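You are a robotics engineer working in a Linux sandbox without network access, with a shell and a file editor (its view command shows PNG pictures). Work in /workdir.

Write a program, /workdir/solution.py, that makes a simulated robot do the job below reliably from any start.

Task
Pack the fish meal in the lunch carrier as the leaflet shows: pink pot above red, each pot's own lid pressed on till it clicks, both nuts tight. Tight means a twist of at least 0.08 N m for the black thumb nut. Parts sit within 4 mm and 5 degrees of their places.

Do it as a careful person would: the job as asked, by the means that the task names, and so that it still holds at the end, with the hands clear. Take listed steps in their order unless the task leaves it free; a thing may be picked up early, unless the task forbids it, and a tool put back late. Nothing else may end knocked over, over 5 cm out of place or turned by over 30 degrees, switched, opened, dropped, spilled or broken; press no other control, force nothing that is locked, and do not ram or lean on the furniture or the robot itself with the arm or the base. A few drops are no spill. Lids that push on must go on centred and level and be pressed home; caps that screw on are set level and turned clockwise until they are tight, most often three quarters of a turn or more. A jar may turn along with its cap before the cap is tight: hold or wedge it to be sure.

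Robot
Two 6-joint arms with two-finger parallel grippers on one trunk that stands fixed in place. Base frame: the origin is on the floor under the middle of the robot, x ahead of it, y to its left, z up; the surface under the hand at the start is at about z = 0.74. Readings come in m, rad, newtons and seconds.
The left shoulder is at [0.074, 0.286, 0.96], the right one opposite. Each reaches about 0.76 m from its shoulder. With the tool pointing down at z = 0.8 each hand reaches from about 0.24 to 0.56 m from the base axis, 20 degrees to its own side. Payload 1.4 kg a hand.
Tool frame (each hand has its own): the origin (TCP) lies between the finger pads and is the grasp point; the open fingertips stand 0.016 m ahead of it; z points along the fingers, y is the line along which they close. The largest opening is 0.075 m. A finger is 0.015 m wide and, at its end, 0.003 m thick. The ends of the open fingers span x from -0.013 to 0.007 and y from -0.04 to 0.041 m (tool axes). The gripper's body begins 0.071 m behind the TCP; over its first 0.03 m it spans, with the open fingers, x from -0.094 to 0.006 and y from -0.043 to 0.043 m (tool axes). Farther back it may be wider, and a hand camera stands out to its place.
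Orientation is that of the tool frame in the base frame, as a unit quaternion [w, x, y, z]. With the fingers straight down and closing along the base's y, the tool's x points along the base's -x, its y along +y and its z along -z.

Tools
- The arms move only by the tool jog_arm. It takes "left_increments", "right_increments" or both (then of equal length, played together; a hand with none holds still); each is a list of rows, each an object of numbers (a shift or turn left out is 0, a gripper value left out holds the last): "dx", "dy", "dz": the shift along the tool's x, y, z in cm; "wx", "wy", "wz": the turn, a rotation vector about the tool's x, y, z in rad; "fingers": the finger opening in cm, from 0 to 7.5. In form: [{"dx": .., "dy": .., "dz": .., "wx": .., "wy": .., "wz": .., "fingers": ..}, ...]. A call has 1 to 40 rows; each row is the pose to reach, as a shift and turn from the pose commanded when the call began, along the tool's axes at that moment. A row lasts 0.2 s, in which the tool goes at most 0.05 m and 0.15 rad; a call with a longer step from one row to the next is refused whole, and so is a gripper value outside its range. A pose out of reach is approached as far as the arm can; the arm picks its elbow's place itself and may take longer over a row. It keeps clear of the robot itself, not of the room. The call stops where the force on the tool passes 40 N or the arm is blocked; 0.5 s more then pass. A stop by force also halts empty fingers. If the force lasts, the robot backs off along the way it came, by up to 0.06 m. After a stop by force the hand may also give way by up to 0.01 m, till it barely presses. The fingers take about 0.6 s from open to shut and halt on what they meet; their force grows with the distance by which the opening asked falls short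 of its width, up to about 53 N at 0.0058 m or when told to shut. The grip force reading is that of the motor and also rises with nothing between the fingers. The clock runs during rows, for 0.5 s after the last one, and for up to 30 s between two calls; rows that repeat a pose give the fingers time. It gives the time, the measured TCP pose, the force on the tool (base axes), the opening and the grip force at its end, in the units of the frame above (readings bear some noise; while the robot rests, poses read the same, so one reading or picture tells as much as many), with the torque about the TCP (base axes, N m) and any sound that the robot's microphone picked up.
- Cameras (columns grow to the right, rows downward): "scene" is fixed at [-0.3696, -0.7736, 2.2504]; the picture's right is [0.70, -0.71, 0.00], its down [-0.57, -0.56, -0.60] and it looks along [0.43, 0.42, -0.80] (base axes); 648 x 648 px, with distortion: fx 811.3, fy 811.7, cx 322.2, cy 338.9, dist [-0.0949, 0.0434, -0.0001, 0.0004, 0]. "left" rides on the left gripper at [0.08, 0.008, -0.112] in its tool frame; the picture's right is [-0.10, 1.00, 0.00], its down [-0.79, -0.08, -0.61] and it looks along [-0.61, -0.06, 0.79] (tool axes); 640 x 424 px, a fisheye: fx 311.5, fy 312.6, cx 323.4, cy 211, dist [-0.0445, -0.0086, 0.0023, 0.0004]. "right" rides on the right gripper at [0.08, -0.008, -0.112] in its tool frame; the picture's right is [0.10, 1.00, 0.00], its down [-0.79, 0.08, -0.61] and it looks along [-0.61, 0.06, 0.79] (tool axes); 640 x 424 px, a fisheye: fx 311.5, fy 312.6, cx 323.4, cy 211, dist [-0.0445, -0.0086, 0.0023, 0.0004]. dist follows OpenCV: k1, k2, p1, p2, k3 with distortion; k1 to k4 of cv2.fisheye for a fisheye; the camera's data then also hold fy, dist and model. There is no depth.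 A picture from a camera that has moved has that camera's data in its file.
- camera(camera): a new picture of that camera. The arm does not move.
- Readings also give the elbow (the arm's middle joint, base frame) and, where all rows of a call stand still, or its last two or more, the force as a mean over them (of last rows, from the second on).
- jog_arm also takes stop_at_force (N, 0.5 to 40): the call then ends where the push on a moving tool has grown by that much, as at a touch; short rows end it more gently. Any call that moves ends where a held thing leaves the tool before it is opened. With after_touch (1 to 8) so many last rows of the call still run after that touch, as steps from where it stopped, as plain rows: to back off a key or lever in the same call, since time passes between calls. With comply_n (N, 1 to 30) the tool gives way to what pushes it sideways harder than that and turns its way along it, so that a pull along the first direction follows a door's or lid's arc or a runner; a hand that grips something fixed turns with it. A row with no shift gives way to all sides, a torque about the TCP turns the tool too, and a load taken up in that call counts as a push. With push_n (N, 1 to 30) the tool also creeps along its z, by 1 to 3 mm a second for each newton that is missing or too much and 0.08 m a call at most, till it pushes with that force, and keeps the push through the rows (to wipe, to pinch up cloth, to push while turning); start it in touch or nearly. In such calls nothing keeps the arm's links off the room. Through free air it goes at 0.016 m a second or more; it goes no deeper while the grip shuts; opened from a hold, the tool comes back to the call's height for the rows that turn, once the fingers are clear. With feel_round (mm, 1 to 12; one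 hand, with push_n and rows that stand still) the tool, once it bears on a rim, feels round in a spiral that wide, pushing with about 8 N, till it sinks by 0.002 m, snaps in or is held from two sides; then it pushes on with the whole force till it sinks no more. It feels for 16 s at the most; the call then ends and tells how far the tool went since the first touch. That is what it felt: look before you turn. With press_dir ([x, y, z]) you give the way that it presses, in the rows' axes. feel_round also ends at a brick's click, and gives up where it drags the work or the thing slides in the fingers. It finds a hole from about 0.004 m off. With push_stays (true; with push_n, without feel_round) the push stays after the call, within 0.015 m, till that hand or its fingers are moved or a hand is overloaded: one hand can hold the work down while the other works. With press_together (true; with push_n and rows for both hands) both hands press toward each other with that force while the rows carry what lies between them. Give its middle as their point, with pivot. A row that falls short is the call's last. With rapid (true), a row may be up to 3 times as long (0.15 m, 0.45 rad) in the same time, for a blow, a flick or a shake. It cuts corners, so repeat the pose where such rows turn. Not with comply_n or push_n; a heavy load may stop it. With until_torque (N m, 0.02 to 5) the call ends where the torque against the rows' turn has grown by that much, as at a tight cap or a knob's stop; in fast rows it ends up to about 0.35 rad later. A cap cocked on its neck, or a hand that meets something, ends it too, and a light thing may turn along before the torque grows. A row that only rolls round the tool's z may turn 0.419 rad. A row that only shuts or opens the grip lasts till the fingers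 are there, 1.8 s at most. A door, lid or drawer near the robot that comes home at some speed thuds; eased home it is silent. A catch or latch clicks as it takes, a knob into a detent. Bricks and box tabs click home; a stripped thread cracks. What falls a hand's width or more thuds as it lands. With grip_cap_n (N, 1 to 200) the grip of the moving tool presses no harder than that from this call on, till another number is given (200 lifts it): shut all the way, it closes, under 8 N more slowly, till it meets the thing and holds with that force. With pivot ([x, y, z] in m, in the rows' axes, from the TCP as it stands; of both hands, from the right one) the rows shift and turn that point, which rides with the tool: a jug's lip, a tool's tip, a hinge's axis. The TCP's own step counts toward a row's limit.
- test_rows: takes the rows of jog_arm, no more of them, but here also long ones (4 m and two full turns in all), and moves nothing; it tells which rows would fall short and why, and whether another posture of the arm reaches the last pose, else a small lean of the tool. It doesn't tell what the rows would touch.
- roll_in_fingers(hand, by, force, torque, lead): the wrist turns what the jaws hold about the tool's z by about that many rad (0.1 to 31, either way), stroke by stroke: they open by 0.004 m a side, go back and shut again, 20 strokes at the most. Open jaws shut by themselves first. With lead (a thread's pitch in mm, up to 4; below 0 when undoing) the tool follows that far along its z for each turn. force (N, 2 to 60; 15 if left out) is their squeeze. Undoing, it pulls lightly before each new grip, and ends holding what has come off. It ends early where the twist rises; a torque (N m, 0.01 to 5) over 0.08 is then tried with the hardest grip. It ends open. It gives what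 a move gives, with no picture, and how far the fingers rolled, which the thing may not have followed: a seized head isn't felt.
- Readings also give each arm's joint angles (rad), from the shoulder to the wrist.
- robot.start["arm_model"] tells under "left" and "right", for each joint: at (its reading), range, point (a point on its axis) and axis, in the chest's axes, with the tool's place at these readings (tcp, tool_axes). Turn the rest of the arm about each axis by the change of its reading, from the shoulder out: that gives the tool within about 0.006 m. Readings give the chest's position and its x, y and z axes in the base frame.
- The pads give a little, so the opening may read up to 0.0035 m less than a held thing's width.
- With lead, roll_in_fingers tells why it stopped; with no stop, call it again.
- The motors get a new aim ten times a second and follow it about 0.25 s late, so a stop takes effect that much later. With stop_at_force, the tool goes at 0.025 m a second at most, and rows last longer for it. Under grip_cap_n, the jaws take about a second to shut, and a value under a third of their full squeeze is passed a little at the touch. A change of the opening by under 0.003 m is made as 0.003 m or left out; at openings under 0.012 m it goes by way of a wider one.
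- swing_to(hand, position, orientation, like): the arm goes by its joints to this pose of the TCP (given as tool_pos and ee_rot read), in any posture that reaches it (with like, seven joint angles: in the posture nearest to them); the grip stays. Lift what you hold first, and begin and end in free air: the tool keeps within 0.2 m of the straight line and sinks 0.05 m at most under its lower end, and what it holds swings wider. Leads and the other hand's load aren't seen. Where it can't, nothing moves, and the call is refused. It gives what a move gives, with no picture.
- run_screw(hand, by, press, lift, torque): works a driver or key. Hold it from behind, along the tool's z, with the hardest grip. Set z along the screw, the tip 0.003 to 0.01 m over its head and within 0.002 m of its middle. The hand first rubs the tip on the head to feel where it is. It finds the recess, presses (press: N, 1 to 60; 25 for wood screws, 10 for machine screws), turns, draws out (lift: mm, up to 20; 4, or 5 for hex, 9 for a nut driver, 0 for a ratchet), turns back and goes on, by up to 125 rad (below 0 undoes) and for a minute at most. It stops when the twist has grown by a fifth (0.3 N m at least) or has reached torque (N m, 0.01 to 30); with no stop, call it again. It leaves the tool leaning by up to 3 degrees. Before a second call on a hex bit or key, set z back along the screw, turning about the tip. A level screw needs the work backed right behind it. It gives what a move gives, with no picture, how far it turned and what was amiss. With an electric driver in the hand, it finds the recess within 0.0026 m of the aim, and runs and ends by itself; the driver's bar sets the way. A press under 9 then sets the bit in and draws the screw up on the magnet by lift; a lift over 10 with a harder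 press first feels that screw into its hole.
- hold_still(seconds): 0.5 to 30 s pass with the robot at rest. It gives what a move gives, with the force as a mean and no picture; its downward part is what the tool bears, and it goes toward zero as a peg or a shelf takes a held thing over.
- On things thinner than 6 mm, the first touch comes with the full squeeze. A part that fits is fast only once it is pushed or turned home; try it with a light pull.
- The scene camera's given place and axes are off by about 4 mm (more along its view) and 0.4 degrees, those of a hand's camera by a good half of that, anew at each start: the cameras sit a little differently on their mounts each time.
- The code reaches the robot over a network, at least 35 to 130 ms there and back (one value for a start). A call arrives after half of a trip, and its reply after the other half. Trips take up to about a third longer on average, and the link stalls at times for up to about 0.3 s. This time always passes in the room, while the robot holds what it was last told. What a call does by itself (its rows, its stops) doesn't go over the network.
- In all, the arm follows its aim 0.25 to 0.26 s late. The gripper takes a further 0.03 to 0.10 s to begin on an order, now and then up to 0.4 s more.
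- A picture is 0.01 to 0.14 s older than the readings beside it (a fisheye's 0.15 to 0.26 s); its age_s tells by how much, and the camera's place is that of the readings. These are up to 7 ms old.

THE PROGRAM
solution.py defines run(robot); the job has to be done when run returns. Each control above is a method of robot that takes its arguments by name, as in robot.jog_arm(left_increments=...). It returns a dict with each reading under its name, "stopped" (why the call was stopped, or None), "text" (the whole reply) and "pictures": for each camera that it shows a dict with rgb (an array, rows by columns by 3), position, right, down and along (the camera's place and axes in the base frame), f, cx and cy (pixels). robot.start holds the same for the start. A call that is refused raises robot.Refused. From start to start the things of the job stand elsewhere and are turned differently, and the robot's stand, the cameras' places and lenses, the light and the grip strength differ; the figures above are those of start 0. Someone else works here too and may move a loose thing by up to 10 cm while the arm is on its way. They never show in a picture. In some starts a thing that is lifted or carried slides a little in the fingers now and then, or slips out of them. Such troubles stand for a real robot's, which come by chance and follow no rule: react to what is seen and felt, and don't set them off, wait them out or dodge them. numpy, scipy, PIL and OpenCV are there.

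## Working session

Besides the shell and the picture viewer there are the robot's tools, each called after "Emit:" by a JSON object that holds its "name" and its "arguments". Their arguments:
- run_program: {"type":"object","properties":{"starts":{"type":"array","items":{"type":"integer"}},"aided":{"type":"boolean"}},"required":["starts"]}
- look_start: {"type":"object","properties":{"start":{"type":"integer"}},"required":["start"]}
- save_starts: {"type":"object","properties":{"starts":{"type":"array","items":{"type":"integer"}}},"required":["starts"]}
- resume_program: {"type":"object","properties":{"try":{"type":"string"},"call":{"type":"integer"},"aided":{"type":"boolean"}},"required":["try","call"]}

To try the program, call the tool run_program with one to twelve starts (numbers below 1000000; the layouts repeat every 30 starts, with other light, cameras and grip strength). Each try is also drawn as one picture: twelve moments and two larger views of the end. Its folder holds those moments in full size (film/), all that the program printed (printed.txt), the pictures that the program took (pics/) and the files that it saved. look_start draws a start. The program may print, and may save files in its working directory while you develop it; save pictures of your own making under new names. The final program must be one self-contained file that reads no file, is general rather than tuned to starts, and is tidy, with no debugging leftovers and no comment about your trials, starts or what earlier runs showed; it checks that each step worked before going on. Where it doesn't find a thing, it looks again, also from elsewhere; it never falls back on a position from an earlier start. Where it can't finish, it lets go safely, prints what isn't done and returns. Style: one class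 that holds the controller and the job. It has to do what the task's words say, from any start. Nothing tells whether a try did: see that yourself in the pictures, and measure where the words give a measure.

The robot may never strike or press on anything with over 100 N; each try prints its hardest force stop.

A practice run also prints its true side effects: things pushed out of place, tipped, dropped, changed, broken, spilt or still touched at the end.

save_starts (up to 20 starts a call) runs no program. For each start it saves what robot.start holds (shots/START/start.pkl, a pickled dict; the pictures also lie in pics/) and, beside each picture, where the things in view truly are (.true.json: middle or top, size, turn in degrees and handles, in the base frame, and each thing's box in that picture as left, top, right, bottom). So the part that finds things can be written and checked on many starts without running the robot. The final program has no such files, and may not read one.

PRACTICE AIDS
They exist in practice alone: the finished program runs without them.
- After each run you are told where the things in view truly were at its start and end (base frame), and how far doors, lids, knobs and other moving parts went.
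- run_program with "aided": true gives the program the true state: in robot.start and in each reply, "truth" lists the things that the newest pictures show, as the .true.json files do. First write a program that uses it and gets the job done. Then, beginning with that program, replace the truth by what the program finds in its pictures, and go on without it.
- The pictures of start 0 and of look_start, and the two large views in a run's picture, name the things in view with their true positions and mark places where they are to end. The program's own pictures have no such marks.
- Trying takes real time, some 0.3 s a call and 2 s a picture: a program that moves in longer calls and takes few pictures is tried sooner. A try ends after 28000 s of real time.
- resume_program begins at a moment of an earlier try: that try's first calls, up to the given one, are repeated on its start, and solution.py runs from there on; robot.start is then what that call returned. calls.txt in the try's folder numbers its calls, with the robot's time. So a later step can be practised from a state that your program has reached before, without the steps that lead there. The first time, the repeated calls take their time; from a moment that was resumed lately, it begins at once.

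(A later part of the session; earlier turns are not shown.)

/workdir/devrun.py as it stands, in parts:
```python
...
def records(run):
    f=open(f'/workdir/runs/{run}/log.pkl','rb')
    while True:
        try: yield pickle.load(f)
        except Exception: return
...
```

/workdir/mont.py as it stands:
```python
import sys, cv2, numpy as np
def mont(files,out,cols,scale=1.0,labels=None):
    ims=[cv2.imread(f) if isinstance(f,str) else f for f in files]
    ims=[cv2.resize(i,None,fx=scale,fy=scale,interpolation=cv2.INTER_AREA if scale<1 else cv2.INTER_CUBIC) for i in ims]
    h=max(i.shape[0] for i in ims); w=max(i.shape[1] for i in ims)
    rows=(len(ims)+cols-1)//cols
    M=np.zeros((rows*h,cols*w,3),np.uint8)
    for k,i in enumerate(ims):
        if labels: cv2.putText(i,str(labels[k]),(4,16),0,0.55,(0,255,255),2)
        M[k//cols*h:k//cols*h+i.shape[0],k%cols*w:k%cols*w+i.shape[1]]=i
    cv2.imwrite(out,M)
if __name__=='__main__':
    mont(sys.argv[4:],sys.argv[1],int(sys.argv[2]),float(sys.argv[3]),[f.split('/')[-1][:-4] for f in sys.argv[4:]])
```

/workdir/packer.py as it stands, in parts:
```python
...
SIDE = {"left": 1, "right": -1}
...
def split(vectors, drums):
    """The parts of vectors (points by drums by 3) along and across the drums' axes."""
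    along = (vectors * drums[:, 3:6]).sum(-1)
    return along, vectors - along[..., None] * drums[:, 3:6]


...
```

```bash
cd /workdir; cat lv.sh; sh lv.sh 024_start33 275 470 | cut -c1-230; cat runs/024_start33/printed.txt | tail -8
```

```text
# lv.sh run from to : compact live log
awk -v a=$2 -v b=$3 '{n=substr($1,2)+0} n>=a&&n<=b' runs/$1/live.txt | sed -E 's/ \([0-9]+s\)$//; s/ trim .*//; s/ [0-9]+s\]/]/; s/ +/ /g; s/\[ /[/g' | grep -E "${4:-.}"
[277] steer 13 calls True [0.3 -0.3 7.5] [-0.2 0.1 -0. ] F [-2. 0.1 4.1]
[279] look l #63 frame sup 0.41 moved [-0.1 0.7 0. ] 0.4 z 745.5 tilt 0.8 | held 0.39 [0.3 -0.1 -0.7] [0.4 0.3 -0.1] tilt 0.7 miss [1.5 -2.2 -0.7] side 2.7 || T [-10.1 -1.3 6. ] tilt 0 rel [0.1 0.2 -1.3] htilt 0
[286] steer 5 calls True [-0.2 0.1 -4. ] [-0.3 0.3 -0.1] F [0. -1.7 0.3]
[288] look l #65 cup tier sup 0.42 moved [0.1 -1.3 1. ] 0.2 z 799.5 tilt 1.2 || T [-10.9 -1.7 5.5] tilt 0
[288] STEP 5 fit_part pot yellow real 572
[291] plan yellow pot right [588. -237.] cost 0.9 pitch 33 hd 10 -> 43
[294] look r #67 yellow pot sup 0.63 moved [0.6 -0.8 2.2] 0.0 z 745.2 tilt 0.0 || T [-7.7 -0.9 1.2] tilt 0
[296] home 2 calls [-0.5 0.5 0.7] [0.1 -0.1 0.1]
[297] look r #68 yellow pot sup 0.58 moved [-0.5 -0.2 -0.2] 0.0 z 744.9 tilt 0.1 || T [-8.3 -1. 0.9] tilt 0
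[301] steer 4 calls True [-0.3 0.5 0.3] [-0.1 0.1 0. ] F [-0.8 0.5 0.5]
[302] home 1 calls [-0.1 -0.9 0.3] [-0.1 0.1 0. ]
[303] look r #69 yellow pot sup 0.54 moved [-0.2 0. -0.1] -0.0 z 744.8 tilt 0.0 || T [-8.5 -1. 0.8] tilt 0
[304] grip 46.8 force 8.0
[306] look r #70 - sup 0.55 | held 0.55 [-0.2 -1.1 -0.2] [-0.1 -0.4 -0. ] tilt 0.7
[307] * jog_arm stopped in row 9 (right hand): the held thing left the tool; the commanded pose is now the measured one ['stopped in row 9 (right hand): the held thing left the tool; the commanded pose is now the measured one']
[307] Trying again: stopped in row 9 (right hand): the held thing left the tool; the commanded pose is now the measured one
[330] plan yellow pot right [564. -203.] cost 0.9 pitch 33 hd 10 -> 43
[333] look r #79 yellow pot sup 0.38 moved [0.8 1.6 1.3] 0.0 z 750.5 tilt 10.6 || T [-8.5 -0.8 1.3] tilt 15
[335] home 2 calls [-0.5 -0.8 -0. ] [-0.1 0.1 -0. ]
[336] look r #80 yellow pot sup 0.54 moved [0.1 1.6 0.4] -0.1 z 751.0 tilt 15.0 || T [-8.5 -0.4 1.4] tilt 15
[340] steer 4 calls True [-1.7 -1.1 -2.4] [-0. 0.6 -0.2] F [-1.6 0.3 1.1]
[341] home 1 calls [-0.7 0.1 -1.4] [-0.2 0.3 -0.1]
[342] look r #81 yellow pot sup 0.54 moved [-1. 1. 0.1] -0.0 z 751.1 tilt 14.8 || T [-9.4 0.7 1.6] tilt 15
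[343] grip 49.6 force 8.3
[345] look r #82 - sup 0.48 | held 0.48 [-2.3 3.4 0.1] [-0.1 -0.1 0.1] tilt 14.8
[346] * jog_arm stopped in row 11 (right hand): the held thing left the tool; the commanded pose is now the measured one ['stopped in row 11 (right hand): the held thing left the tool; the commanded pose is now the measured one']
[346] Trying again: stopped in row 11 (right hand): the held thing left the tool; the commanded pose is now the measured one
[369] plan yellow pot right [493. -100.] cost 0.9 pitch 33 hd 20 -> 43
[372] look r #91 yellow pot sup 0.44 moved [1. -0.3 1.6] 0.0 z 741.0 tilt 0.0 || T [-7.5 -0. 1. ] tilt 0
[374] home 2 calls [-0. 0.5 1.3] [0.1 -0. 0. ]
[375] look r #92 yellow pot sup 0.43 moved [-0.2 -0.2 -0.1] -0.0 z 740.9 tilt 0.2 || T [-7.8 -0.3 0.9] tilt 0
[379] steer 4 calls True [0.4 0.5 -0.6] [0.1 0.1 0. ] F [-0.6 0. 0.7]
[381] home 2 calls [-0. -0. -0.7] [0. -0.1 0. ]
[382] look r #93 yellow pot sup 0.46 moved [-0.4 0.4 0.6] 0.0 z 741.5 tilt 0.1 || T [-8.1 0.1 1.5] tilt 0
[383] grip 46.8 force 9.0
[385] look r #94 - sup 0.49 | held 0.49 [-0.2 -1.5 0.1] [0.3 -0.3 0.2] tilt 0.4
[388] look r #95 cup tier sup 0.40 moved [1.8 5.6 -3.5] -0.8 z 796.7 tilt 0.2 | held 0.49 [0.2 -0.1 -0.2] [-0.1 0. 0.1] tilt 0.4 miss [0.9 -6.3 63.7] side 6.4 || T [-9.8 1.9 2.7] tilt 0 rel [0.6 0.3 0.7] htilt 1
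[391] home 3 calls [0. -0.3 -0. ] [-0.2 -0.1 -0.2]
[396] steer 5 calls True [-0.9 -0.2 1.9] [0. 0.1 0.1] F [0. 0.2 -0.3]
[397] home 1 calls [-1. -0.8 -0.2] [-0.2 0.3 0.1]
[399] look r #97 cup tier sup 0.38 moved [-0.3 -2.1 -1.9] -0.7 z 794.8 tilt 0.3 | held 0.51 [0.2 -0.1 -0.3] [0.2 -0.1 -0.1] tilt 0.3 miss [-1.2 0.1 21. ] side 1.2 || T [-10. 0.7 0.8] tilt 0 rel [0.6 -0.4 1.9] htilt 1
[400] steer 1 calls True [0.3 1.6 2.3] [0.1 -0.3 0.4] F [0.1 0.8 1.1]
[406] home 6 calls [-0.6 -0.7 -1.5] [0. 0.3 0.3]
[408] look r #99 cup tier sup 0.40 moved [0. 0.6 2.1] -0.4 z 796.6 tilt 0.2 | held 0.46 [-0. -0. 0.] [0. -0.1 -0. ] tilt 0.3 miss [-0.7 -1.6 10.7] side 1.7 || T [-10.1 1.6 2.6] tilt 0 rel [0.2 -0.2 -0.4] htilt 1
[411] home 3 calls [0.4 -0.4 0.2] [-0.1 -0.2 0.1]
[412] steer 1 calls True [0.4 -0.4 0.2] [-0.1 -0.2 0.1] F [-0.3 -0.7 -0.2]
[413] home 1 calls [0.4 0.2 0.2] [0.2 -0. -0.3]
[415] look r #101 cup tier sup 0.40 moved [0.7 -0.6 0.7] -0.5 z 796.8 tilt 0.3 | held 0.45 [-0. 0. -0.] [-0. -0. 0.] tilt 0.2 miss [0.3 0. 10.8] side 0.3 || T [-10. 1.8 2.8] tilt 0 rel [0.1 -0.6 -0.2] htilt 0
[421] steer 6 calls True [0.4 0.1 3. ] [0. -0. -0.1] F [-0.4 -0.1 0.8]
[425] steer 4 calls True [0.7 0.7 8.2] [0.3 -0. -0. ] F [-0.5 -0.4 6.2]
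[427] look r #103 cup tier sup 0.42 moved [0.1 -0.8 -0.5] -0.4 z 796.2 tilt 0.4 | held 0.38 [-0.4 0. 0.4] [0. -0. -0.] tilt 0.3 miss [1.2 1.1 -0.2] side 1.6 || T [-10. 0.9 2.2] tilt 0 rel [0.9 0.5 -0.3] htilt 0
[434] steer 5 calls True [0. -1.2 -3.9] [-0.1 0.1 0.1] F [1.5 0.9 -0.7]
[436] look r #105 yellow pot sup 0.47 moved [0.9 -0.5 1.1] 0.0 z 802.0 tilt 0.5 || T [-8.4 1.1 4. ] tilt 0
[436] STEP 6 fit_part pot red real 851
[437] plan red pot right [592. -370.] cost 4.5 pitch -3 hd -120 -> 43
[441] look r #107 red pot sup 0.49 moved [0.3 -1.5 1.7] 0.1 z 745.1 tilt 0.4 || T [-7.5 -1.6 1.1] tilt 0
[442] home 1 calls [-0.8 -0.6 -2.2] [-0. 0.5 -0. ]
[443] look r #108 red pot sup 0.47 moved [0. 0.3 -0.9] -0.0 z 744.2 tilt 0.4 || T [-7.5 -1.3 0.2] tilt 0
[447] steer 4 calls True [1.1 0.1 1.4] [-0.3 -0.2 0.1] F [2.9 -1.4 -0.8]
[452] home 5 calls [-0.7 0.1 -0.5] [0.2 0.3 0.1]
[453] look r #109 red pot sup 0.48 moved [-0.4 0.9 1.6] 0.0 z 745.8 tilt 0.1 || T [-7.9 -0.4 1.8] tilt 0
[454] grip 46.5 force 13.6
[456] look r #110 - sup 0.46 | held 0.46 [-0.2 1.8 1.4] [-0.3 -0.1 -0.1] tilt 0.6
[457] * jog_arm stopped in row 10 (right hand): the held thing left the tool; the commanded pose is now the measured one ['stopped in row 10 (right hand): the held thing left the tool; the commanded pose is now the measured one']
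[457] Trying again: stopped in row 10 (right hand): the held thing left the tool; the commanded pose is now the measured one
[307 324s] Trying again: stopped in row 9 (right hand): the held thing left the tool; the commanded pose is now the measured one
[346 384s] Trying again: stopped in row 11 (right hand): the held thing left the tool; the commanded pose is now the measured one
[457 505s] Trying again: stopped in row 10 (right hand): the held thing left the tool; the commanded pose is now the measured one
[1868 2190s] The lunch carrier is packed.
[1868 2190s] real 3910 cpu 192 mem 301
```

```bash
cd /workdir; cat > t55.py <<'E'
import sys
from dv import *
from devrun import records
run=sys.argv[1]; hand=sys.argv[2]
want=[tuple(map(int,a.split('-'))) for a in sys.argv[3:]]
for r in records(run):
    if r['kind']=='call' and any(a<=r['n']<=b for a,b in want):
        R=r['reply']; k=[v for x,v in r['args'].items() if x.endswith('increments')]
        print(r['n'],'%.1f'%r['t'],r['control'],k and (k[0][0],{a:round(b,1) for a,b in k[0][1].items()}),{a:b for a,b in r['args'].items() if not a.endswith('increments') and a not in('position','orientation')},np.round(np.array(R[hand+'_tool_pos'])*1e3),'w %.1f'%(R[hand+'_gripper_width']*1e3),'f',R[hand+'_grasp_force'],'F',R[hand+'_ft_force'],[e[:60] for e in r['extra']])
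E
python3 t55.py 024_start33 right 304-310 343-348 383-387 454-459; sh lv.sh 024_start33 457 2000 'grip|Try|STEP' | cut -c1-120 | head -50
```

```text
304 319.5 jog_arm (2, {'dx': 0.0, 'dy': 0.0, 'dz': 0.0, 'wx': 0.0, 'wy': 0.0, 'wz': 0.0, 'fingers': 0}) {'grip_cap_n': 12} [ 590. -240.  782.] w 46.8 f 8.0 F [-1.0, -1.5, -0.5] []
305 320.9 jog_arm (4, {'dx': -1.3, 'dy': -0.1, 'dz': -1.7, 'wx': 0.0, 'wy': -0.0, 'wz': -0.0}) {} [ 587. -241.  793.] w 46.8 f 8.3 F [-0.1, 0.1, -0.7] []
306 320.9 camera [] {'camera': 'right'} [ 587. -241.  793.] w 46.8 f 8.3 F [-0.1, 0.1, -0.7] []
307 324.5 jog_arm (20, {'dx': 5.5, 'dy': 29.5, 'dz': -21.4, 'wx': -0.3, 'wy': -0.0, 'wz': -0.5}) {} [ 522. -116.  831.] w 15.5 f 0.0 F [0.4, 0.1, -0.7] ['stopped in row 9 (right hand): the held thing left the tool;']
308 325.3 swing_to [] {'hand': 'right'} [ 522. -116.  831.] w 1.5 f 0.1 F [0.0, 0.5, -0.2] []
309 326.4 jog_arm (2, {'dx': 0.0, 'dy': 0.0, 'dz': 0.0, 'wx': 0.0, 'wy': 0.0, 'wz': 0.0, 'fingers': 0.9}) {'grip_cap_n': 200} [ 522. -116.  831.] w 9.9 f 0.1 F [0.8, -0.2, -0.6] []
310 327.7 jog_arm (3, {'dx': -2.2, 'dy': -0.1, 'dz': -3.3, 'wx': -0.0, 'wy': 0.0, 'wz': 0.0}) {} [ 520. -115.  867.] w 9.9 f 0.1 F [3.2, 1.3, -0.3] []
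343 378.8 jog_arm (2, {'dx': 0.0, 'dy': 0.0, 'dz': 0.0, 'wx': 0.0, 'wy': 0.0, 'wz': 0.0, 'fingers': 0}) {'grip_cap_n': 12} [ 568. -200.  788.] w 49.6 f 8.3 F [0.3, -1.2, -0.5] []
344 380.1 jog_arm (4, {'dx': -1.3, 'dy': -0.0, 'dz': -1.7, 'wx': 0.0, 'wy': -0.0, 'wz': 0.0}) {} [ 564. -201.  799.] w 49.6 f 8.6 F [1.3, 0.2, -0.4] []
345 380.1 camera [] {'camera': 'right'} [ 564. -201.  799.] w 49.6 f 8.6 F [1.3, 0.2, -0.4] []
346 384.1 jog_arm (20, {'dx': 6.4, 'dy': 25.7, 'dz': -17.9, 'wx': -0.1, 'wy': -0.0, 'wz': -0.6}) {} [495. -83. 891.] w 21.1 f 0.0 F [3.5, 1.2, 0.6] ['stopped in row 11 (right hand): the held thing left the tool']
347 384.9 swing_to [] {'hand': 'right'} [496. -84. 890.] w 8.1 f 0.1 F [-3.9, -1.4, -1.1] []
348 386.0 jog_arm (2, {'dx': 0.0, 'dy': 0.0, 'dz': 0.0, 'wx': 0.0, 'wy': 0.0, 'wz': 0.0, 'fingers': 1.6}) {'grip_cap_n': 200} [496. -83. 892.] w 16.1 f 0.1 F [0.0, -0.6, -0.2] []
383 438.6 jog_arm (2, {'dx': 0.0, 'dy': 0.0, 'dz': 0.0, 'wx': 0.0, 'wy': 0.0, 'wz': 0.0, 'fingers': 0}) {'grip_cap_n': 12} [ 497. -101.  777.] w 46.8 f 9.0 F [-0.6, 0.7, -0.3] []
384 440.0 jog_arm (4, {'dx': -1.3, 'dy': -0.0, 'dz': -1.7, 'wx': -0.0, 'wy': -0.0, 'wz': 0.0}) {} [ 495. -102.  792.] w 46.8 f 8.9 F [0.9, 0.3, -1.1] []
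385 440.0 camera [] {'camera': 'right'} [ 495. -102.  792.] w 46.8 f 8.9 F [0.9, 0.3, -1.1] []
386 444.7 jog_arm (20, {'dx': 0.5, 'dy': 15.7, 'dz': -12.9, 'wx': -0.2, 'wy': -0.0, 'wz': -0.3}) {} [366.  15. 900.] w 46.8 f 9.4 F [1.4, 1.6, 0.4] []
387 444.7 camera [] {'camera': 'right'} [366.  15. 900.] w 46.8 f 9.4 F [1.4, 1.6, 0.4] []
454 500.0 jog_arm (2, {'dx': 0.0, 'dy': 0.0, 'dz': 0.0, 'wx': 0.0, 'wy': 0.0, 'wz': 0.0, 'fingers': 0}) {'grip_cap_n': 12} [ 601. -372.  780.] w 46.5 f 13.6 F [-0.3, -0.5, 1.1] []
455 501.4 jog_arm (4, {'dx': 0.2, 'dy': 0.1, 'dz': -2.1, 'wx': -0.0, 'wy': 0.0, 'wz': -0.0}) {} [ 598. -371.  791.] w 46.5 f 14.3 F [-1.1, 0.0, -0.6] []
456 501.4 camera [] {'camera': 'right'} [ 598. -371.  791.] w 46.5 f 14.3 F [-1.1, 0.0, -0.6] []
457 505.2 jog_arm (20, {'dx': 18.5, 'dy': -25.7, 'dz': -3.2, 'wx': 0.1, 'wy': 0.0, 'wz': -1.9}) {} [ 568. -254.  836.] w 18.9 f 0.1 F [1.5, -0.2, 0.4] ['stopped in row 10 (right hand): the held thing left the tool']
458 505.9 swing_to [] {'hand': 'right'} [ 567. -256.  836.] w 4.0 f 0.0 F [-5.3, 0.1, -0.7] []
459 506.9 jog_arm (2, {'dx': 0.0, 'dy': 0.0, 'dz': 0.0, 'wx': 0.0, 'wy': 0.0, 'wz': 0.0, 'fingers': 1.2}) {'grip_cap_n': 200} [ 567. -254.  836.] w 12.1 f 0.2 F [-0.5, 0.3, 0.3] []
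[457] Trying again: stopped in row 10 (right hand): the held thing left the tool; the commanded pose is now the measured
[498] grip 47.1 force 16.3
[536] grip 46.8 force 12.2
[587] STEP 7 fit_part lid red real 1109
[602] grip 53.6 force 10.3
[653] STEP 8 press_lid red lid real 1228
[655] grip 0.0 force 44.9
[672] STEP 9 fit_part lid yellow real 1257
[686] grip 53.0 force 14.5
[726] STEP 10 press_lid yellow lid real 1356
[728] grip 0.0 force 46.1
[746] STEP 11 fit_part cup tier real 1385
[769] grip 4.0 force 60.1
[828] STEP 12 fit_part pot green real 1514
[844] grip 47.1 force 12.0
[894] STEP 13 fit_part pot pink real 1645
[914] grip 47.1 force 16.3
[952] grip 47.1 force 12.3
[996] STEP 14 fit_part lid pink real 1820
[1010] grip 53.0 force 15.7
[1055] STEP 15 press_lid pink lid real 1935
[1057] grip 0.0 force 45.7
[1071] STEP 16 fit_part lid green real 1965
[1085] grip 52.4 force 16.1
[1142] STEP 17 press_lid green lid real 2110
[1144] grip 0.0 force 42.5
[1159] STEP 18 fit_part cover real 2143
[1176] grip 22.9 force 23.0
[1216] STEP 19 fit_part handle real 2251
[1232] grip 13.0 force 59.9
[1302] STEP 20 fit_part nut black real 2384
[1317] grip 24.8 force 17.3
[1380] STEP 21 tighten_nut black nut real 2505
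[1405] grip 25.4 force 17.2
[1409] grip 25.4 force 15.3
[1413] grip 25.4 force 15.5
[1420] grip 25.4 force 16.0
[1424] grip 25.4 force 16.2
[1428] grip 25.4 force 16.8
[1435] grip 25.4 force 16.2
[1439] grip 25.4 force 16.5
[1443] grip 25.4 force 16.5
[1450] grip 25.4 force 16.7
[1454] grip 25.1 force 16.7
[1458] grip 25.1 force 15.1
[1465] grip 25.1 force 16.5
[1469] grip 24.8 force 16.7
[1473] grip 24.8 force 17.1
[1480] grip 24.8 force 16.9
[1484] grip 24.8 force 17.0
```

```bash
cd /workdir; cat > t56.py <<'E'
"""small-step phase: J6 lag per step (0.01 Nm) and on release"""
import sys,glob
from dv import *
from devrun import records
for run in sorted(glob.glob('runs/%s_*'%sys.argv[1])):
    run=run[5:]; R=list(records(run)); S=[r for r in R if r['kind']=='step']; C=[r for r in R if r['kind']=='call']
    for s,e in zip(S,S[1:]):
        if 'tighten' not in s['name']: continue
        cs=[r for r in C if s['n']<r['n']<=e['n']+1]; strokes=[]; cur=None; hand=None
        for r,nx in zip(cs,cs[1:]):
            if r['control']!='jog_arm': continue
            (key,k),=[(x,v) for x,v in r['args'].items() if x.endswith('increments')]; h=key.split('_')[0]
            q,_,aim,trim,load,width=r['arms'][h]; sent=nx['arms'][h][1]; lag=(q-sent+trim)[5]*10*SIDE[h]
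            if 'fingers' in k[1]:
                if k[1]['fingers']==0: cur=dict(f=[],open=None,cap=r['args']['grip_cap_n'],F=r['reply'][h+'_grasp_force']); strokes.append(cur); hand=h
                elif cur and cur['open'] is None: cur['open']=lag
            elif cur and cur['open'] is None: cur['f'].append(lag)
        strokes=[t for t in strokes if t['cap']==30]
        print(run[4:],hand[0],len(strokes),' | '.join('F%.0f '%t['F']+' '.join('%.0f'%(100*x) for x in t['f'][-14:])+' o%.0f'%(100*t['open']) for t in strokes[-2:]))
E
python3 t56.py 024; grep -l -i -E "crack|broke" runs/024_*/live.txt; grep -h -o -E "heard: [a-z ]+" runs/024_*/live.txt | sort | uniq -c
```

```text
start30 l 2 F31 8 7 12 8 14 2 7 10 3 7 12 8 o2 | F26 11 12 9 7 5 12 11 12 13 15 30 29 o11
start30 l 2 F26 11 13 11 10 10 12 12 15 6 10 6 7 9 6 o9 | F26 10 14 9 15 12 12 13 12 10 18 12 24 24 o22
start33 l 2 F28 11 3 1 9 11 4 3 3 7 4 4 8 13 16 o5 | F29 32 39 o9
start33 l 3 F28 9 10 10 7 11 9 8 4 7 5 15 30 o16 | F28 11 17 20 22 36 o14
start34 l 2 F26 4 8 7 9 1 2 8 8 14 11 13 10 17 27 o1 | F26 29 41 o14
start34 l 3 F27 9 12 5 8 10 9 6 11 14 16 20 23 o6 | F26 21 37 o12
start36 l 1 F28 10 10 15 12 16 16 17 9 18 16 11 14 23 23 o21
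start36 l 3 F29 4 5 9 6 9 10 10 8 8 9 14 16 o7 | F28 17 20 24 36 o10
start37 l 2 F27 7 12 9 8 12 9 16 7 10 4 6 11 12 21 o7 | F28 20 20 32 35 o13
start37 l 2 F27 13 19 14 15 14 6 9 7 9 8 2 8 o6 | F27 16 9 7 6 10 12 7 12 24 34 o15
start38 l 1 F29 9 14 12 13 14 15 11 22 14 13 20 22 24 o5
start38 l 3 F29 13 5 9 7 11 14 10 15 18 16 21 20 o20 | F28 36 36 o22
start41 l 3 F29 11 15 13 12 10 6 11 15 12 15 19 20 17 38 o13 | F29 19 18 35 40 o18
start41 l 2 F30 6 9 9 7 9 5 6 10 9 5 5 3 o1 | F28 8 7 10 5 1 2 12 14 11 18 28 34 o9
start43 l 3 F28 2 4 12 12 9 10 8 13 7 12 8 15 12 15 o15 | F27 18 23 19 17 36 29 o7
start43 r 2 F29 10 6 11 11 6 11 13 5 6 5 5 3 12 17 o3 | F29 8 21 20 34 26 o8
start46 l 3 F30 3 8 7 6 10 5 9 10 8 4 15 12 19 18 o11 | F30 15 22 19 29 36 o9
start46 l 3 F29 13 13 7 10 5 7 7 12 5 10 4 13 o11 | F29 14 8 14 15 20 29 31 o35
start47 l 2 F27 14 17 12 21 23 18 20 14 22 18 14 18 19 23 o13 | F26 18 25 21 26 44 o23
start47 l 3 F26 13 6 7 11 8 5 5 5 13 12 12 14 o11 | F26 21 34 o12
     40 heard: snap
```

```bash
cd /workdir; sh lv.sh 024_start37 262 300 | cut -c1-200; echo; sh lv.sh 024_start43 228 330 | cut -c1-230
```

```text
[267] steer 5 calls True [1.5 1.1 -5. ] [0.1 0.3 0.1] F [0.4 -1.3 -1. ]
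[269] look l #59 cup tier sup 0.38 moved [1.1 1.4 0.4] 0.2 z 797.3 tilt 0.4 || T [-2.5 -0.2 3.3] tilt 0
[269] STEP 5 fit_part pot yellow real 531
[272] plan yellow pot right [730. -314.] cost 2.1 pitch 51 hd -30 -> 44
[276] look r #61 yellow pot sup 0.52 moved [1.6 -2. 4.6] -0.0 z 742.5 tilt 0.2 || T [-1.8 -2.9 2.5] tilt 0
[281] home 5 calls [-0.4 1. 1.2] [-0. -0.1 -0. ]
[282] look r #62 yellow pot sup 0.48 moved [0.4 1.2 -0.4] 0.0 z 742.0 tilt 0.3 || T [-1.4 -1.6 2. ] tilt 0
[284] steer 2 calls False [1.9 -0.9 24.6] [0.1 -1.1 0. ] F [0.9 0.8 0.4]
[284] Trying again: the fingers don't get down round the yellow pot
[288] plan yellow pot right [732. -315.] cost 3.1 pitch 51 hd 20 -> 44
[291] look r #63 yellow pot sup 0.52 moved [-0.5 0.1 -0.1] 0.0 z 742.0 tilt 0.2 || T [-1.9 -1.6 2. ] tilt 0
[293] home 2 calls [-0.1 0.1 1. ] [-0.1 -0.2 -0.2]
[294] look r #64 yellow pot sup 0.50 moved [-0.1 -0.2 -0.1] -0.0 z 741.9 tilt 0.2 || T [-2. -1.8 1.9] tilt 0
[298] steer 4 calls True [0.4 -1.3 2.3] [-0.2 -0.1 0.1] F [-6.1 0.9 1.4]
[299] home 1 calls [-0.3 -0.1 0.7] [-0.2 -0.2 0.1]
[300] look r #65 yellow pot sup 0.46 moved [1.9 1.8 0.5] -0.1 z 742.4 tilt 0.4 || T [-0. 0.2 2.4] tilt 0

[230] steer 5 calls True [0.4 -0.4 4.2] [-0. 0. 0.] F [-1.5 -0.3 -2.5]
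[232] home 2 calls [0.2 0. 2.3] [-0. 0. 0.]
[234] look l #51 frame sup 0.33 moved [-0.1 -0.7 -0.2] -0.8 z 743.1 tilt 0.6 | held 0.39 [-0.1 -0.2 0.3] [-0. 0. 0.1] tilt 0.1 miss [-0.5 2.4 110.7] side 3.0 || T [-0.2 -8.1 3.6] tilt 0 rel [1. 1.2 -0.8] htilt 1
[236] home 2 calls [0.1 -0.4 0.9] [-0.1 -0.3 -0.1]
[237] steer 1 calls True [1.2 -1.3 2.9] [-0.3 -0.4 0. ] F [1.2 -0.2 -0.6]
[239] home 2 calls [0.6 -0. 0.5] [0.1 -0. 0.1]
[241] look l #53 frame sup 0.35 moved [1. 0.3 -1.2] 0.2 z 741.9 tilt 0.5 | held 0.39 [0. 0. -0.1] [-0. -0. 0.] tilt 0.1 miss [0. -0.3 105.1] side 0.5 || T [0.6 -7.8 2.4] tilt 0 rel [0.3 0.5 0.6] htilt 1
[242] steer 1 calls True [-0.3 -0.9 2.6] [0.1 -0.1 -0.2] F [0.4 0.3 -1.2]
[244] home 2 calls [-0.5 0.5 0.4] [0. 0.1 0.1]
[246] look l #55 frame sup 0.34 moved [0.1 0.8 -0.2] 0.1 z 741.8 tilt 0.5 | held 0.38 [0. 0. -0.1] [-0. 0. -0.] tilt 0.1 miss [-0.7 -0.1 101.1] side 0.7 || T [0.8 -7. 2.2] tilt 0 rel [0.7 0.7 0.6] htilt 0
[252] steer 6 calls True [-0.1 0.2 2.2] [0.2 -0.1 -0.1] F [-0.3 -0.5 -1.6]
[265] steer 13 calls False [-0. -0.4 15.4] [-0.1 0.3 0.2] F [-1.9 0.8 11.1]
[267] look l #57 frame sup 0.38 moved [-0.4 1.1 0.9] -1.1 z 742.7 tilt 0.4 | held 0.36 [3.6 0.7 2.9] [0.7 1.9 2.1] tilt 2.1 miss [-1.7 0.3 1.5] side 1.5 || T [0.4 -7.3 3.2] tilt 0 rel [-0.4 0.5 -1. ] htilt 2
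[274] steer 5 calls True [0.2 -0.2 -3.7] [0.1 -0.3 0.1] F [0. 0.8 -0.9]
[276] look l #59 cup tier sup 0.40 moved [-0.2 -1. -0.4] -0.2 z 798.6 tilt 2.1 || T [-1. -8.1 2.6] tilt 2
[276] Trying again: the cup tier does not sit in its place
[280] plan cup tier left [338. 4.] cost 0.0 pitch 22 hd -38 -> -37
[284] look l #61 cup tier sup 0.40 moved [1.1 -0.1 -0.6] 0.0 z 798.0 tilt 1.9 || T [0. -8. 1.9] tilt 2
[286] home 2 calls [-0.7 -0.3 0.8] [0.1 -0.1 0. ]
[288] look l #63 cup tier sup 0.39 moved [-0.2 1. 0.3] 0.1 z 798.3 tilt 2.3 || T [0. -7.2 2.3] tilt 2
[293] steer 5 calls True [-0.7 -0.3 -0. ] [-0.3 0.1 -0.1] F [1.3 -1.5 0. ]
[294] home 1 calls [-0.3 -0.4 -0.1] [-0.2 0.1 -0.1]
[296] look l #65 cup tier sup 0.40 moved [-0.1 0.2 0.3] 0.0 z 798.6 tilt 2.2 || T [-0.1 -7. 2.5] tilt 2
[297] grip 2.5 force 59.5
[299] look l #67 - sup 0.40 | held 0.40 [0.7 0.6 0.4] [-0.1 -0.4 1.5] tilt 2.2
[313] steer 14 calls True [0.5 0.6 -4.4] [-0. -0.1 0.1] F [-3.6 1.7 -2.4]
[314] look l #68 - sup 0.44 | held 0.44 [0. 0. 0.4] [-0.1 -0.1 0. ] tilt 2.0 miss [-0.8 3.6 147.4] side 4.7
[317] look l #69 frame sup 0.34 moved [0.6 -0.8 0.1] -1.6 z 742.9 tilt 0.6 | held 0.42 [0. -0. 0.] [0. 0. 0.] tilt 0.6 miss [-1.9 0.6 142.2] side 2.8 || T [0.5 -7.8 3.4] tilt 0 rel [0.5 1.4 -0.3] htilt 1
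[321] home 4 calls [-0.1 -0.2 -0.6] [0. -0.1 0. ]
[325] steer 4 calls True [-1.1 -0.3 4. ] [-0.2 -0.2 -0.3] F [0.8 -0.1 -1.2]
[327] home 2 calls [0.2 0.1 -0.2] [0.3 0.4 0.2]
[329] look l #71 frame sup 0.34 moved [-1. 0.1 0.4] -0.0 z 743.3 tilt 0.6 | held 0.40 [0. 0. -0.] [-0. -0. 0.] tilt 0.5 miss [0.3 0.6 107.8] side 1.0 || T [-0.1 -7.9 3.8] tilt 0 rel [1.1 1.2 -0.7] htilt 1
[330] steer 1 calls True [1.9 -0.5 2.3] [-0.1 0.2 0.2] F [1.7 -2.3 -0.6]
```

```bash
cd /workdir; grep STEP runs/024_start37/live.txt | tail -5; sh lv.sh 024_start37 1460 1870 'look|Try|plan|grip|False' | sed -E 's/moved \[[^]]*\] [-0-9.]+ //; s/held ([0-9.]+) \[[^]]*\] \[[^]]*\]/held \1/' | cut -c1-190 | tail -62
```

```text
[1068 991s] STEP 19 fit_part handle real 1934
[1163 1071s] STEP 20 fit_part nut black real 2105
[1283 1173s] STEP 21 tighten_nut black nut real 2316
[1454 1530s] STEP 22 fit_part nut black real 2900
[1848 1834s] STEP 23 tighten_nut black nut real 3538
[1490] look r #331 frame sup 0.33 z 740.6 tilt 2.0 | held 0.55 tilt 0.1 miss [-2.1 -0.6 18.6] side 2.2 || T [-1.3 -2.2 1. ] tilt 0 rel [-1. 2.1 -0.4] htilt 2
[1499] look r #333 frame sup 0.33 z 741.3 tilt 1.6 | held 0.49 tilt 0.3 miss [-0.3 -0.6 11.7] side 0.7 || T [-1.6 -0.8 1.7] tilt 0 rel [-0.3 -0.3 0. ] htilt 1
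[1508] steer 3 calls False [0.1 -1.1 15.8] [0.2 -0.4 -0.2] F [-0.3 2.3 6.9]
[1510] look r #335 frame sup 0.33 z 739.8 tilt 1.8 | held 0.46 tilt 0.7 miss [0. -0.5 7.9] side 0.5 || T [-1. -1.8 0.2] tilt 0 rel [1.2 0.1 0.3] htilt 2
[1515] look r #337 frame sup 0.30 z 746.3 tilt 1.2 | held 0.55 tilt 0.8 miss [3.9 2.3 12.8] side 4.5 || T [-2.8 -2.6 6.8] tilt 0 rel [1.9 0.3 -5.2] htilt 1
[1522] look r #339 frame sup 0.31 z 744.2 tilt 0.9 | held 0.55 tilt 0.1 miss [0.2 -1.2 22.2] side 1.2 || T [-3.9 -1.6 4.7] tilt 0 rel [2.3 0.5 -2.9] htilt 1
[1528] look r #341 frame sup 0.30 z 743.8 tilt 1.2 | held 0.56 tilt 0.3 miss [-1. -0.9 17.1] side 1.4 || T [-3.9 -1.4 4.3] tilt 0 rel [2.2 1.1 -2.8] htilt 1
[1535] look r #343 frame sup 0.32 z 741.5 tilt 1.7 | held 0.53 tilt 0.2 miss [-1.4 -0.9 14.1] side 1.7 || T [-2.4 -1.6 2. ] tilt 0 rel [0.8 1. -1.3] htilt 1
[1541] look r #345 frame sup 0.32 z 740.5 tilt 2.2 | held 0.50 tilt 0.2 miss [-0.6 -0.4 13.4] side 0.7 || T [-1.5 -1.8 1. ] tilt 0 rel [0.8 1.1 -0.7] htilt 1
[1550] steer 3 calls False [-0.8 0.5 15.8] [0.2 -0.5 0.2] F [-2.3 -3.1 5.8]
[1552] look r #347 frame sup 0.33 z 739.9 tilt 1.6 | held 0.45 tilt 0.3 miss [0.1 0.2 7.6] side 0.2 || T [-1.5 -0.4 0.4] tilt 0 rel [-0.2 -0.3 0.2] htilt 1
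[1557] look r #349 frame sup 0.31 z 744.5 tilt 0.8 | held 0.54 tilt 0.3 miss [4.1 4.2 19.8] side 5.9 || T [-3.9 -1.8 4.9] tilt 0 rel [2. 0.9 -3.2] htilt 1
[1565] look r #351 frame sup 0.31 z 743.7 tilt 0.9 | held 0.55 tilt 0.1 miss [-2. -0.6 21.4] side 2.1 || T [-4.6 -1. 4.2] tilt 0 rel [2.5 1.1 -2.9] htilt 1
[1572] look r #353 frame sup 0.31 z 740.6 tilt 2.3 | held 0.56 tilt 0.4 miss [-5.1 -1.1 19.5] side 5.2 || T [-1.7 -1.8 1. ] tilt 0 rel [-0.9 1.6 0.6] htilt 2
[1581] look r #355 frame sup 0.32 z 741.2 tilt 2.2 | held 0.46 tilt 0.4 miss [-1.1 1.4 10.8] side 1.8 || T [-1.5 -2.3 1.6] tilt 0 rel [1. 0.5 -0.5] htilt 1
[1586] look r #357 frame sup 0.32 z 742.7 tilt 1.5 | held 0.46 tilt 0.1 miss [-1.3 1.3 10.3] side 1.8 || T [-1.2 -2. 3.2] tilt 0 rel [0.4 0.4 -2.3] htilt 1
[1594] steer 3 calls False [0.7 0.4 14. ] [0.2 -0.2 0. ] F [-0.3 0.5 5.4]
[1596] look r #359 frame sup 0.32 z 740.7 tilt 1.8 | held 0.45 tilt 0.4 miss [-1.1 0.9 7. ] side 1.4 || T [-0.9 -1.9 1.1] tilt 0 rel [0.3 0.2 -0.3] htilt 1
[1601] look r #361 frame sup 0.31 z 743.5 tilt 1.2 | held 0.54 tilt 0.3 miss [2. 2.9 23.7] side 3.5 || T [-3.4 -2.1 4. ] tilt 0 rel [1.5 0.7 -3.1] htilt 1
[1606] look r #363 frame sup 0.31 z 742.9 tilt 1.0 | held 0.56 tilt 0.6 miss [-1.6 -2.7 23.3] side 3.2 || T [-2.4 -1.9 3.4] tilt 0 rel [1.8 -0.3 -2.1] htilt 1
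[1618] look r #365 frame sup 0.32 z 741.2 tilt 1.6 | held 0.56 tilt 0.2 miss [2.7 -1.8 17.7] side 3.3 || T [-1. -1.6 1.6] tilt 0 rel [-0.1 0.4 -0.6] htilt 1
[1624] look r #367 frame sup 0.31 z 742.5 tilt 1.6 | held 0.56 tilt 0.1 miss [3.3 -0.6 12.7] side 3.3 || T [-2.6 -1.3 3. ] tilt 0 rel [0.8 0.4 -1.5] htilt 1
[1633] look r #369 frame sup 0.33 z 741.3 tilt 2.2 | held 0.49 tilt 0.4 miss [-1.9 -2.1 13.2] side 2.8 || T [-0.1 -2.2 1.7] tilt 0 rel [-1.2 0.1 -0.7] htilt 1
[1640] look r #371 frame sup 0.31 z 740.9 tilt 2.6 | held 0.56 tilt 0.2 miss [2.3 0.7 13.1] side 2.4 || T [-0.2 -4. 1.3] tilt 0 rel [-0.7 2.3 0.6] htilt 1
[1648] look r #373 frame sup 0.32 z 741.9 tilt 2.3 | held 0.56 tilt 0.2 miss [3.7 -2.9 11.9] side 4.7 || T [-2.3 -1.2 2.3] tilt 0 rel [-0. 1.3 -1. ] htilt 1
[1657] steer 3 calls False [0.6 -0.4 14.6] [0.3 -0.7 0.1] F [-2.8 -1.3 2.5]
[1659] look r #375 frame sup 0.32 z 739.8 tilt 2.1 | held 0.48 tilt 0.8 miss [2.7 -1.8 7.8] side 3.2 || T [-2.6 -0.3 0.3] tilt 0 rel [0.4 0.1 -0.4] htilt 2
[1664] look r #377 frame sup 0.30 z 744.7 tilt 1.1 | held 0.54 tilt 0.2 miss [2.3 3. 17.9] side 3.8 || T [-4.3 -1.8 5.2] tilt 0 rel [2.5 1.2 -4. ] htilt 1
[1672] look r #379 frame sup 0.31 z 744.0 tilt 1.4 | held 0.56 tilt 0.4 miss [-4.4 2.3 22.7] side 5.0 || T [-4.3 -2.2 4.5] tilt 0 rel [2.1 1.9 -3.1] htilt 1
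[1682] look r #381 frame sup 0.31 z 741.0 tilt 2.4 | held 0.53 tilt 0.4 miss [-5.5 -1.1 18.4] side 5.6 || T [-2. -1.8 1.4] tilt 0 rel [1.1 0.5 0.2] htilt 2
[1689] look r #383 frame sup 0.32 z 741.0 tilt 1.6 | held 0.46 tilt 0.2 miss [-3.1 3. 12.6] side 4.3 || T [-0.8 -2. 1.5] tilt 0 rel [-0.4 0.3 -0.8] htilt 1
[1694] look r #385 frame sup 0.32 z 740.8 tilt 1.3 | held 0.46 tilt 0.2 miss [-3.7 1.5 12.7] side 4.0 || T [-0.5 -1.6 1.3] tilt 0 rel [-0.6 -0.4 -0.1] htilt 1
[1703] steer 3 calls False [0.1 -0.3 16.3] [0.2 -0.3 0.1] F [-0.6 1.3 10.1]
[1705] look r #387 frame sup 0.32 z 740.9 tilt 1.6 | held 0.42 tilt 0.4 miss [-2.6 1.3 7.4] side 2.9 || T [-1. -1.7 1.3] tilt 0 rel [0.3 0.3 -0.3] htilt 1
[1710] look r #389 frame sup 0.31 z 744.3 tilt 0.8 | held 0.55 tilt 0.1 miss [4.6 2.5 19. ] side 5.2 || T [-3.3 -2.2 4.8] tilt 0 rel [2.6 0.1 -3.2] htilt 1
[1717] look r #391 frame sup 0.30 z 744.2 tilt 1.2 | held 0.54 tilt 0.1 miss [2.5 -0.8 20.4] side 2.6 || T [-2.7 -2.9 4.7] tilt 0 rel [1.3 1.1 -3.5] htilt 1
[1723] look r #393 frame sup 0.30 z 744.0 tilt 1.4 | held 0.56 tilt 0.1 miss [2.8 -2.3 16.8] side 3.6 || T [-2.7 -3. 4.5] tilt 0 rel [1.5 1.1 -2.7] htilt 1
[1727] look r #395 frame sup 0.31 z 741.1 tilt 2.3 | held 0.55 tilt 0.2 miss [0.4 -4.5 16.6] side 4.5 || T [-1.4 -2.3 1.5] tilt 0 rel [0.4 1. -0.4] htilt 1
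[1734] look r #397 frame sup 0.30 z 743.3 tilt 1.7 | held 0.56 tilt 0.2 miss [5.4 -0.6 11.7] side 5.4 || T [-2.8 -1.8 3.8] tilt 0 rel [0.6 0.9 -2.4] htilt 1
[1741] look r #399 frame sup 0.31 z 740.6 tilt 2.3 | held 0.54 tilt 0.1 miss [1.7 -2.4 15.4] side 3.0 || T [-2. -1.4 1. ] tilt 0 rel [-0.1 1.3 0.5] htilt 1
[1751] look r #401 frame sup 0.32 z 740.6 tilt 2.0 | held 0.56 tilt 0.2 miss [2.2 0.7 12.8] side 2.3 || T [-1.1 -1.7 1. ] tilt 0 rel [-1.2 1.6 -0.3] htilt 1
[1760] steer 3 calls False [0.4 1.1 16.1] [0.2 -0.3 0. ] F [-0.9 -0.5 6.1]
[1762] look r #403 frame sup 0.32 z 740.1 tilt 2.3 | held 0.47 tilt 0.4 miss [3.2 -0. 7.5] side 3.2 || T [-0.7 -2.1 0.5] tilt 0 rel [-0.5 0.2 0.7] htilt 2
[1767] look r #405 frame sup 0.30 z 744.5 tilt 1.4 | held 0.57 tilt 1.1 miss [2.6 -1.8 14.5] side 3.1 || T [-4.5 -1.2 5. ] tilt 0 rel [2.1 0.5 -3.4] htilt 1
[1767] Trying again: the black nut does not go in
[1771] look r #407 - sup 0.54 | held 0.54 tilt 0.3
[1786] look r #408 black nut sup 0.42 z 745.8 tilt 2.2 || T [-3.3 -0.8 2.2] tilt 0
[1787] plan black nut right [597. -402.] cost 1.1 pitch 27 hd 10 -> 98
[1790] look r #409 black nut sup 0.47 z 744.9 tilt 2.1 || T [-3.3 -1.4 1.4] tilt 0
[1794] look r #410 black nut sup 0.33 z 744.9 tilt 2.2 || T [-3.5 -2.1 1.4] tilt 0
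[1801] look r #411 black nut sup 0.34 z 745.4 tilt 1.6 || T [-3.5 -1.5 1.9] tilt 0
[1802] grip 25.2 force 16.5
[1804] look r #412 - sup 0.50 | held 0.50 tilt 1.0
[1808] look r #413 frame sup 0.34 z 741.1 tilt 0.6 | held 0.42 tilt 0.4 miss [1.7 -1.5 31.8] side 2.3 || T [-4.8 1.9 1.6] tilt 0 rel [0.5 -0. -0.4] htilt 0
[1815] look r #415 frame sup 0.35 z 741.7 tilt 0.4 | held 0.41 tilt 0.3 miss [0.5 0.4 18.5] side 0.7 || T [-4.8 1.6 2.2] tilt 0 rel [0.6 -0.1 -1.4] htilt 0
[1821] look r #417 frame sup 0.34 z 741.6 tilt 0.8 | held 0.38 tilt 0.3 miss [-0.7 0.7 16.9] side 1.0 || T [-5. 1.7 2.1] tilt 0 rel [0.3 0.9 -0.6] htilt 0
[1828] look r #419 frame sup 0.35 z 742.5 tilt 0.4 | held 0.37 tilt 0.5 miss [0.2 0.2 11.4] side 0.3 || T [-4.6 0.9 3. ] tilt 0 rel [0.4 0.4 -1.7] htilt 0
[1839] look r #421 frame sup 0.36 z 742.8 tilt 0.4 | held 0.44 tilt 0.2 miss [-0.1 0.5 -2.2] side 0.5 || T [-3.7 1.2 3.3] tilt 0 rel [0. -0.2 -2.3] htilt 0
[1848] look r #423 black nut sup 0.40 z 919.3 tilt 1.3 || T [-4.1 -0.3 1.8] tilt 0
[1854] look l #425 black nut sup 0.37 z 922.0 tilt 1.5 || T [-4.4 -1.6 4.5] tilt 0
[1868] look l #427 black nut sup 0.32 z 920.1 tilt 0.9 || T [-3. -2.7 2.6] tilt 0
[1870] grip 24.8 force 16.0
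```

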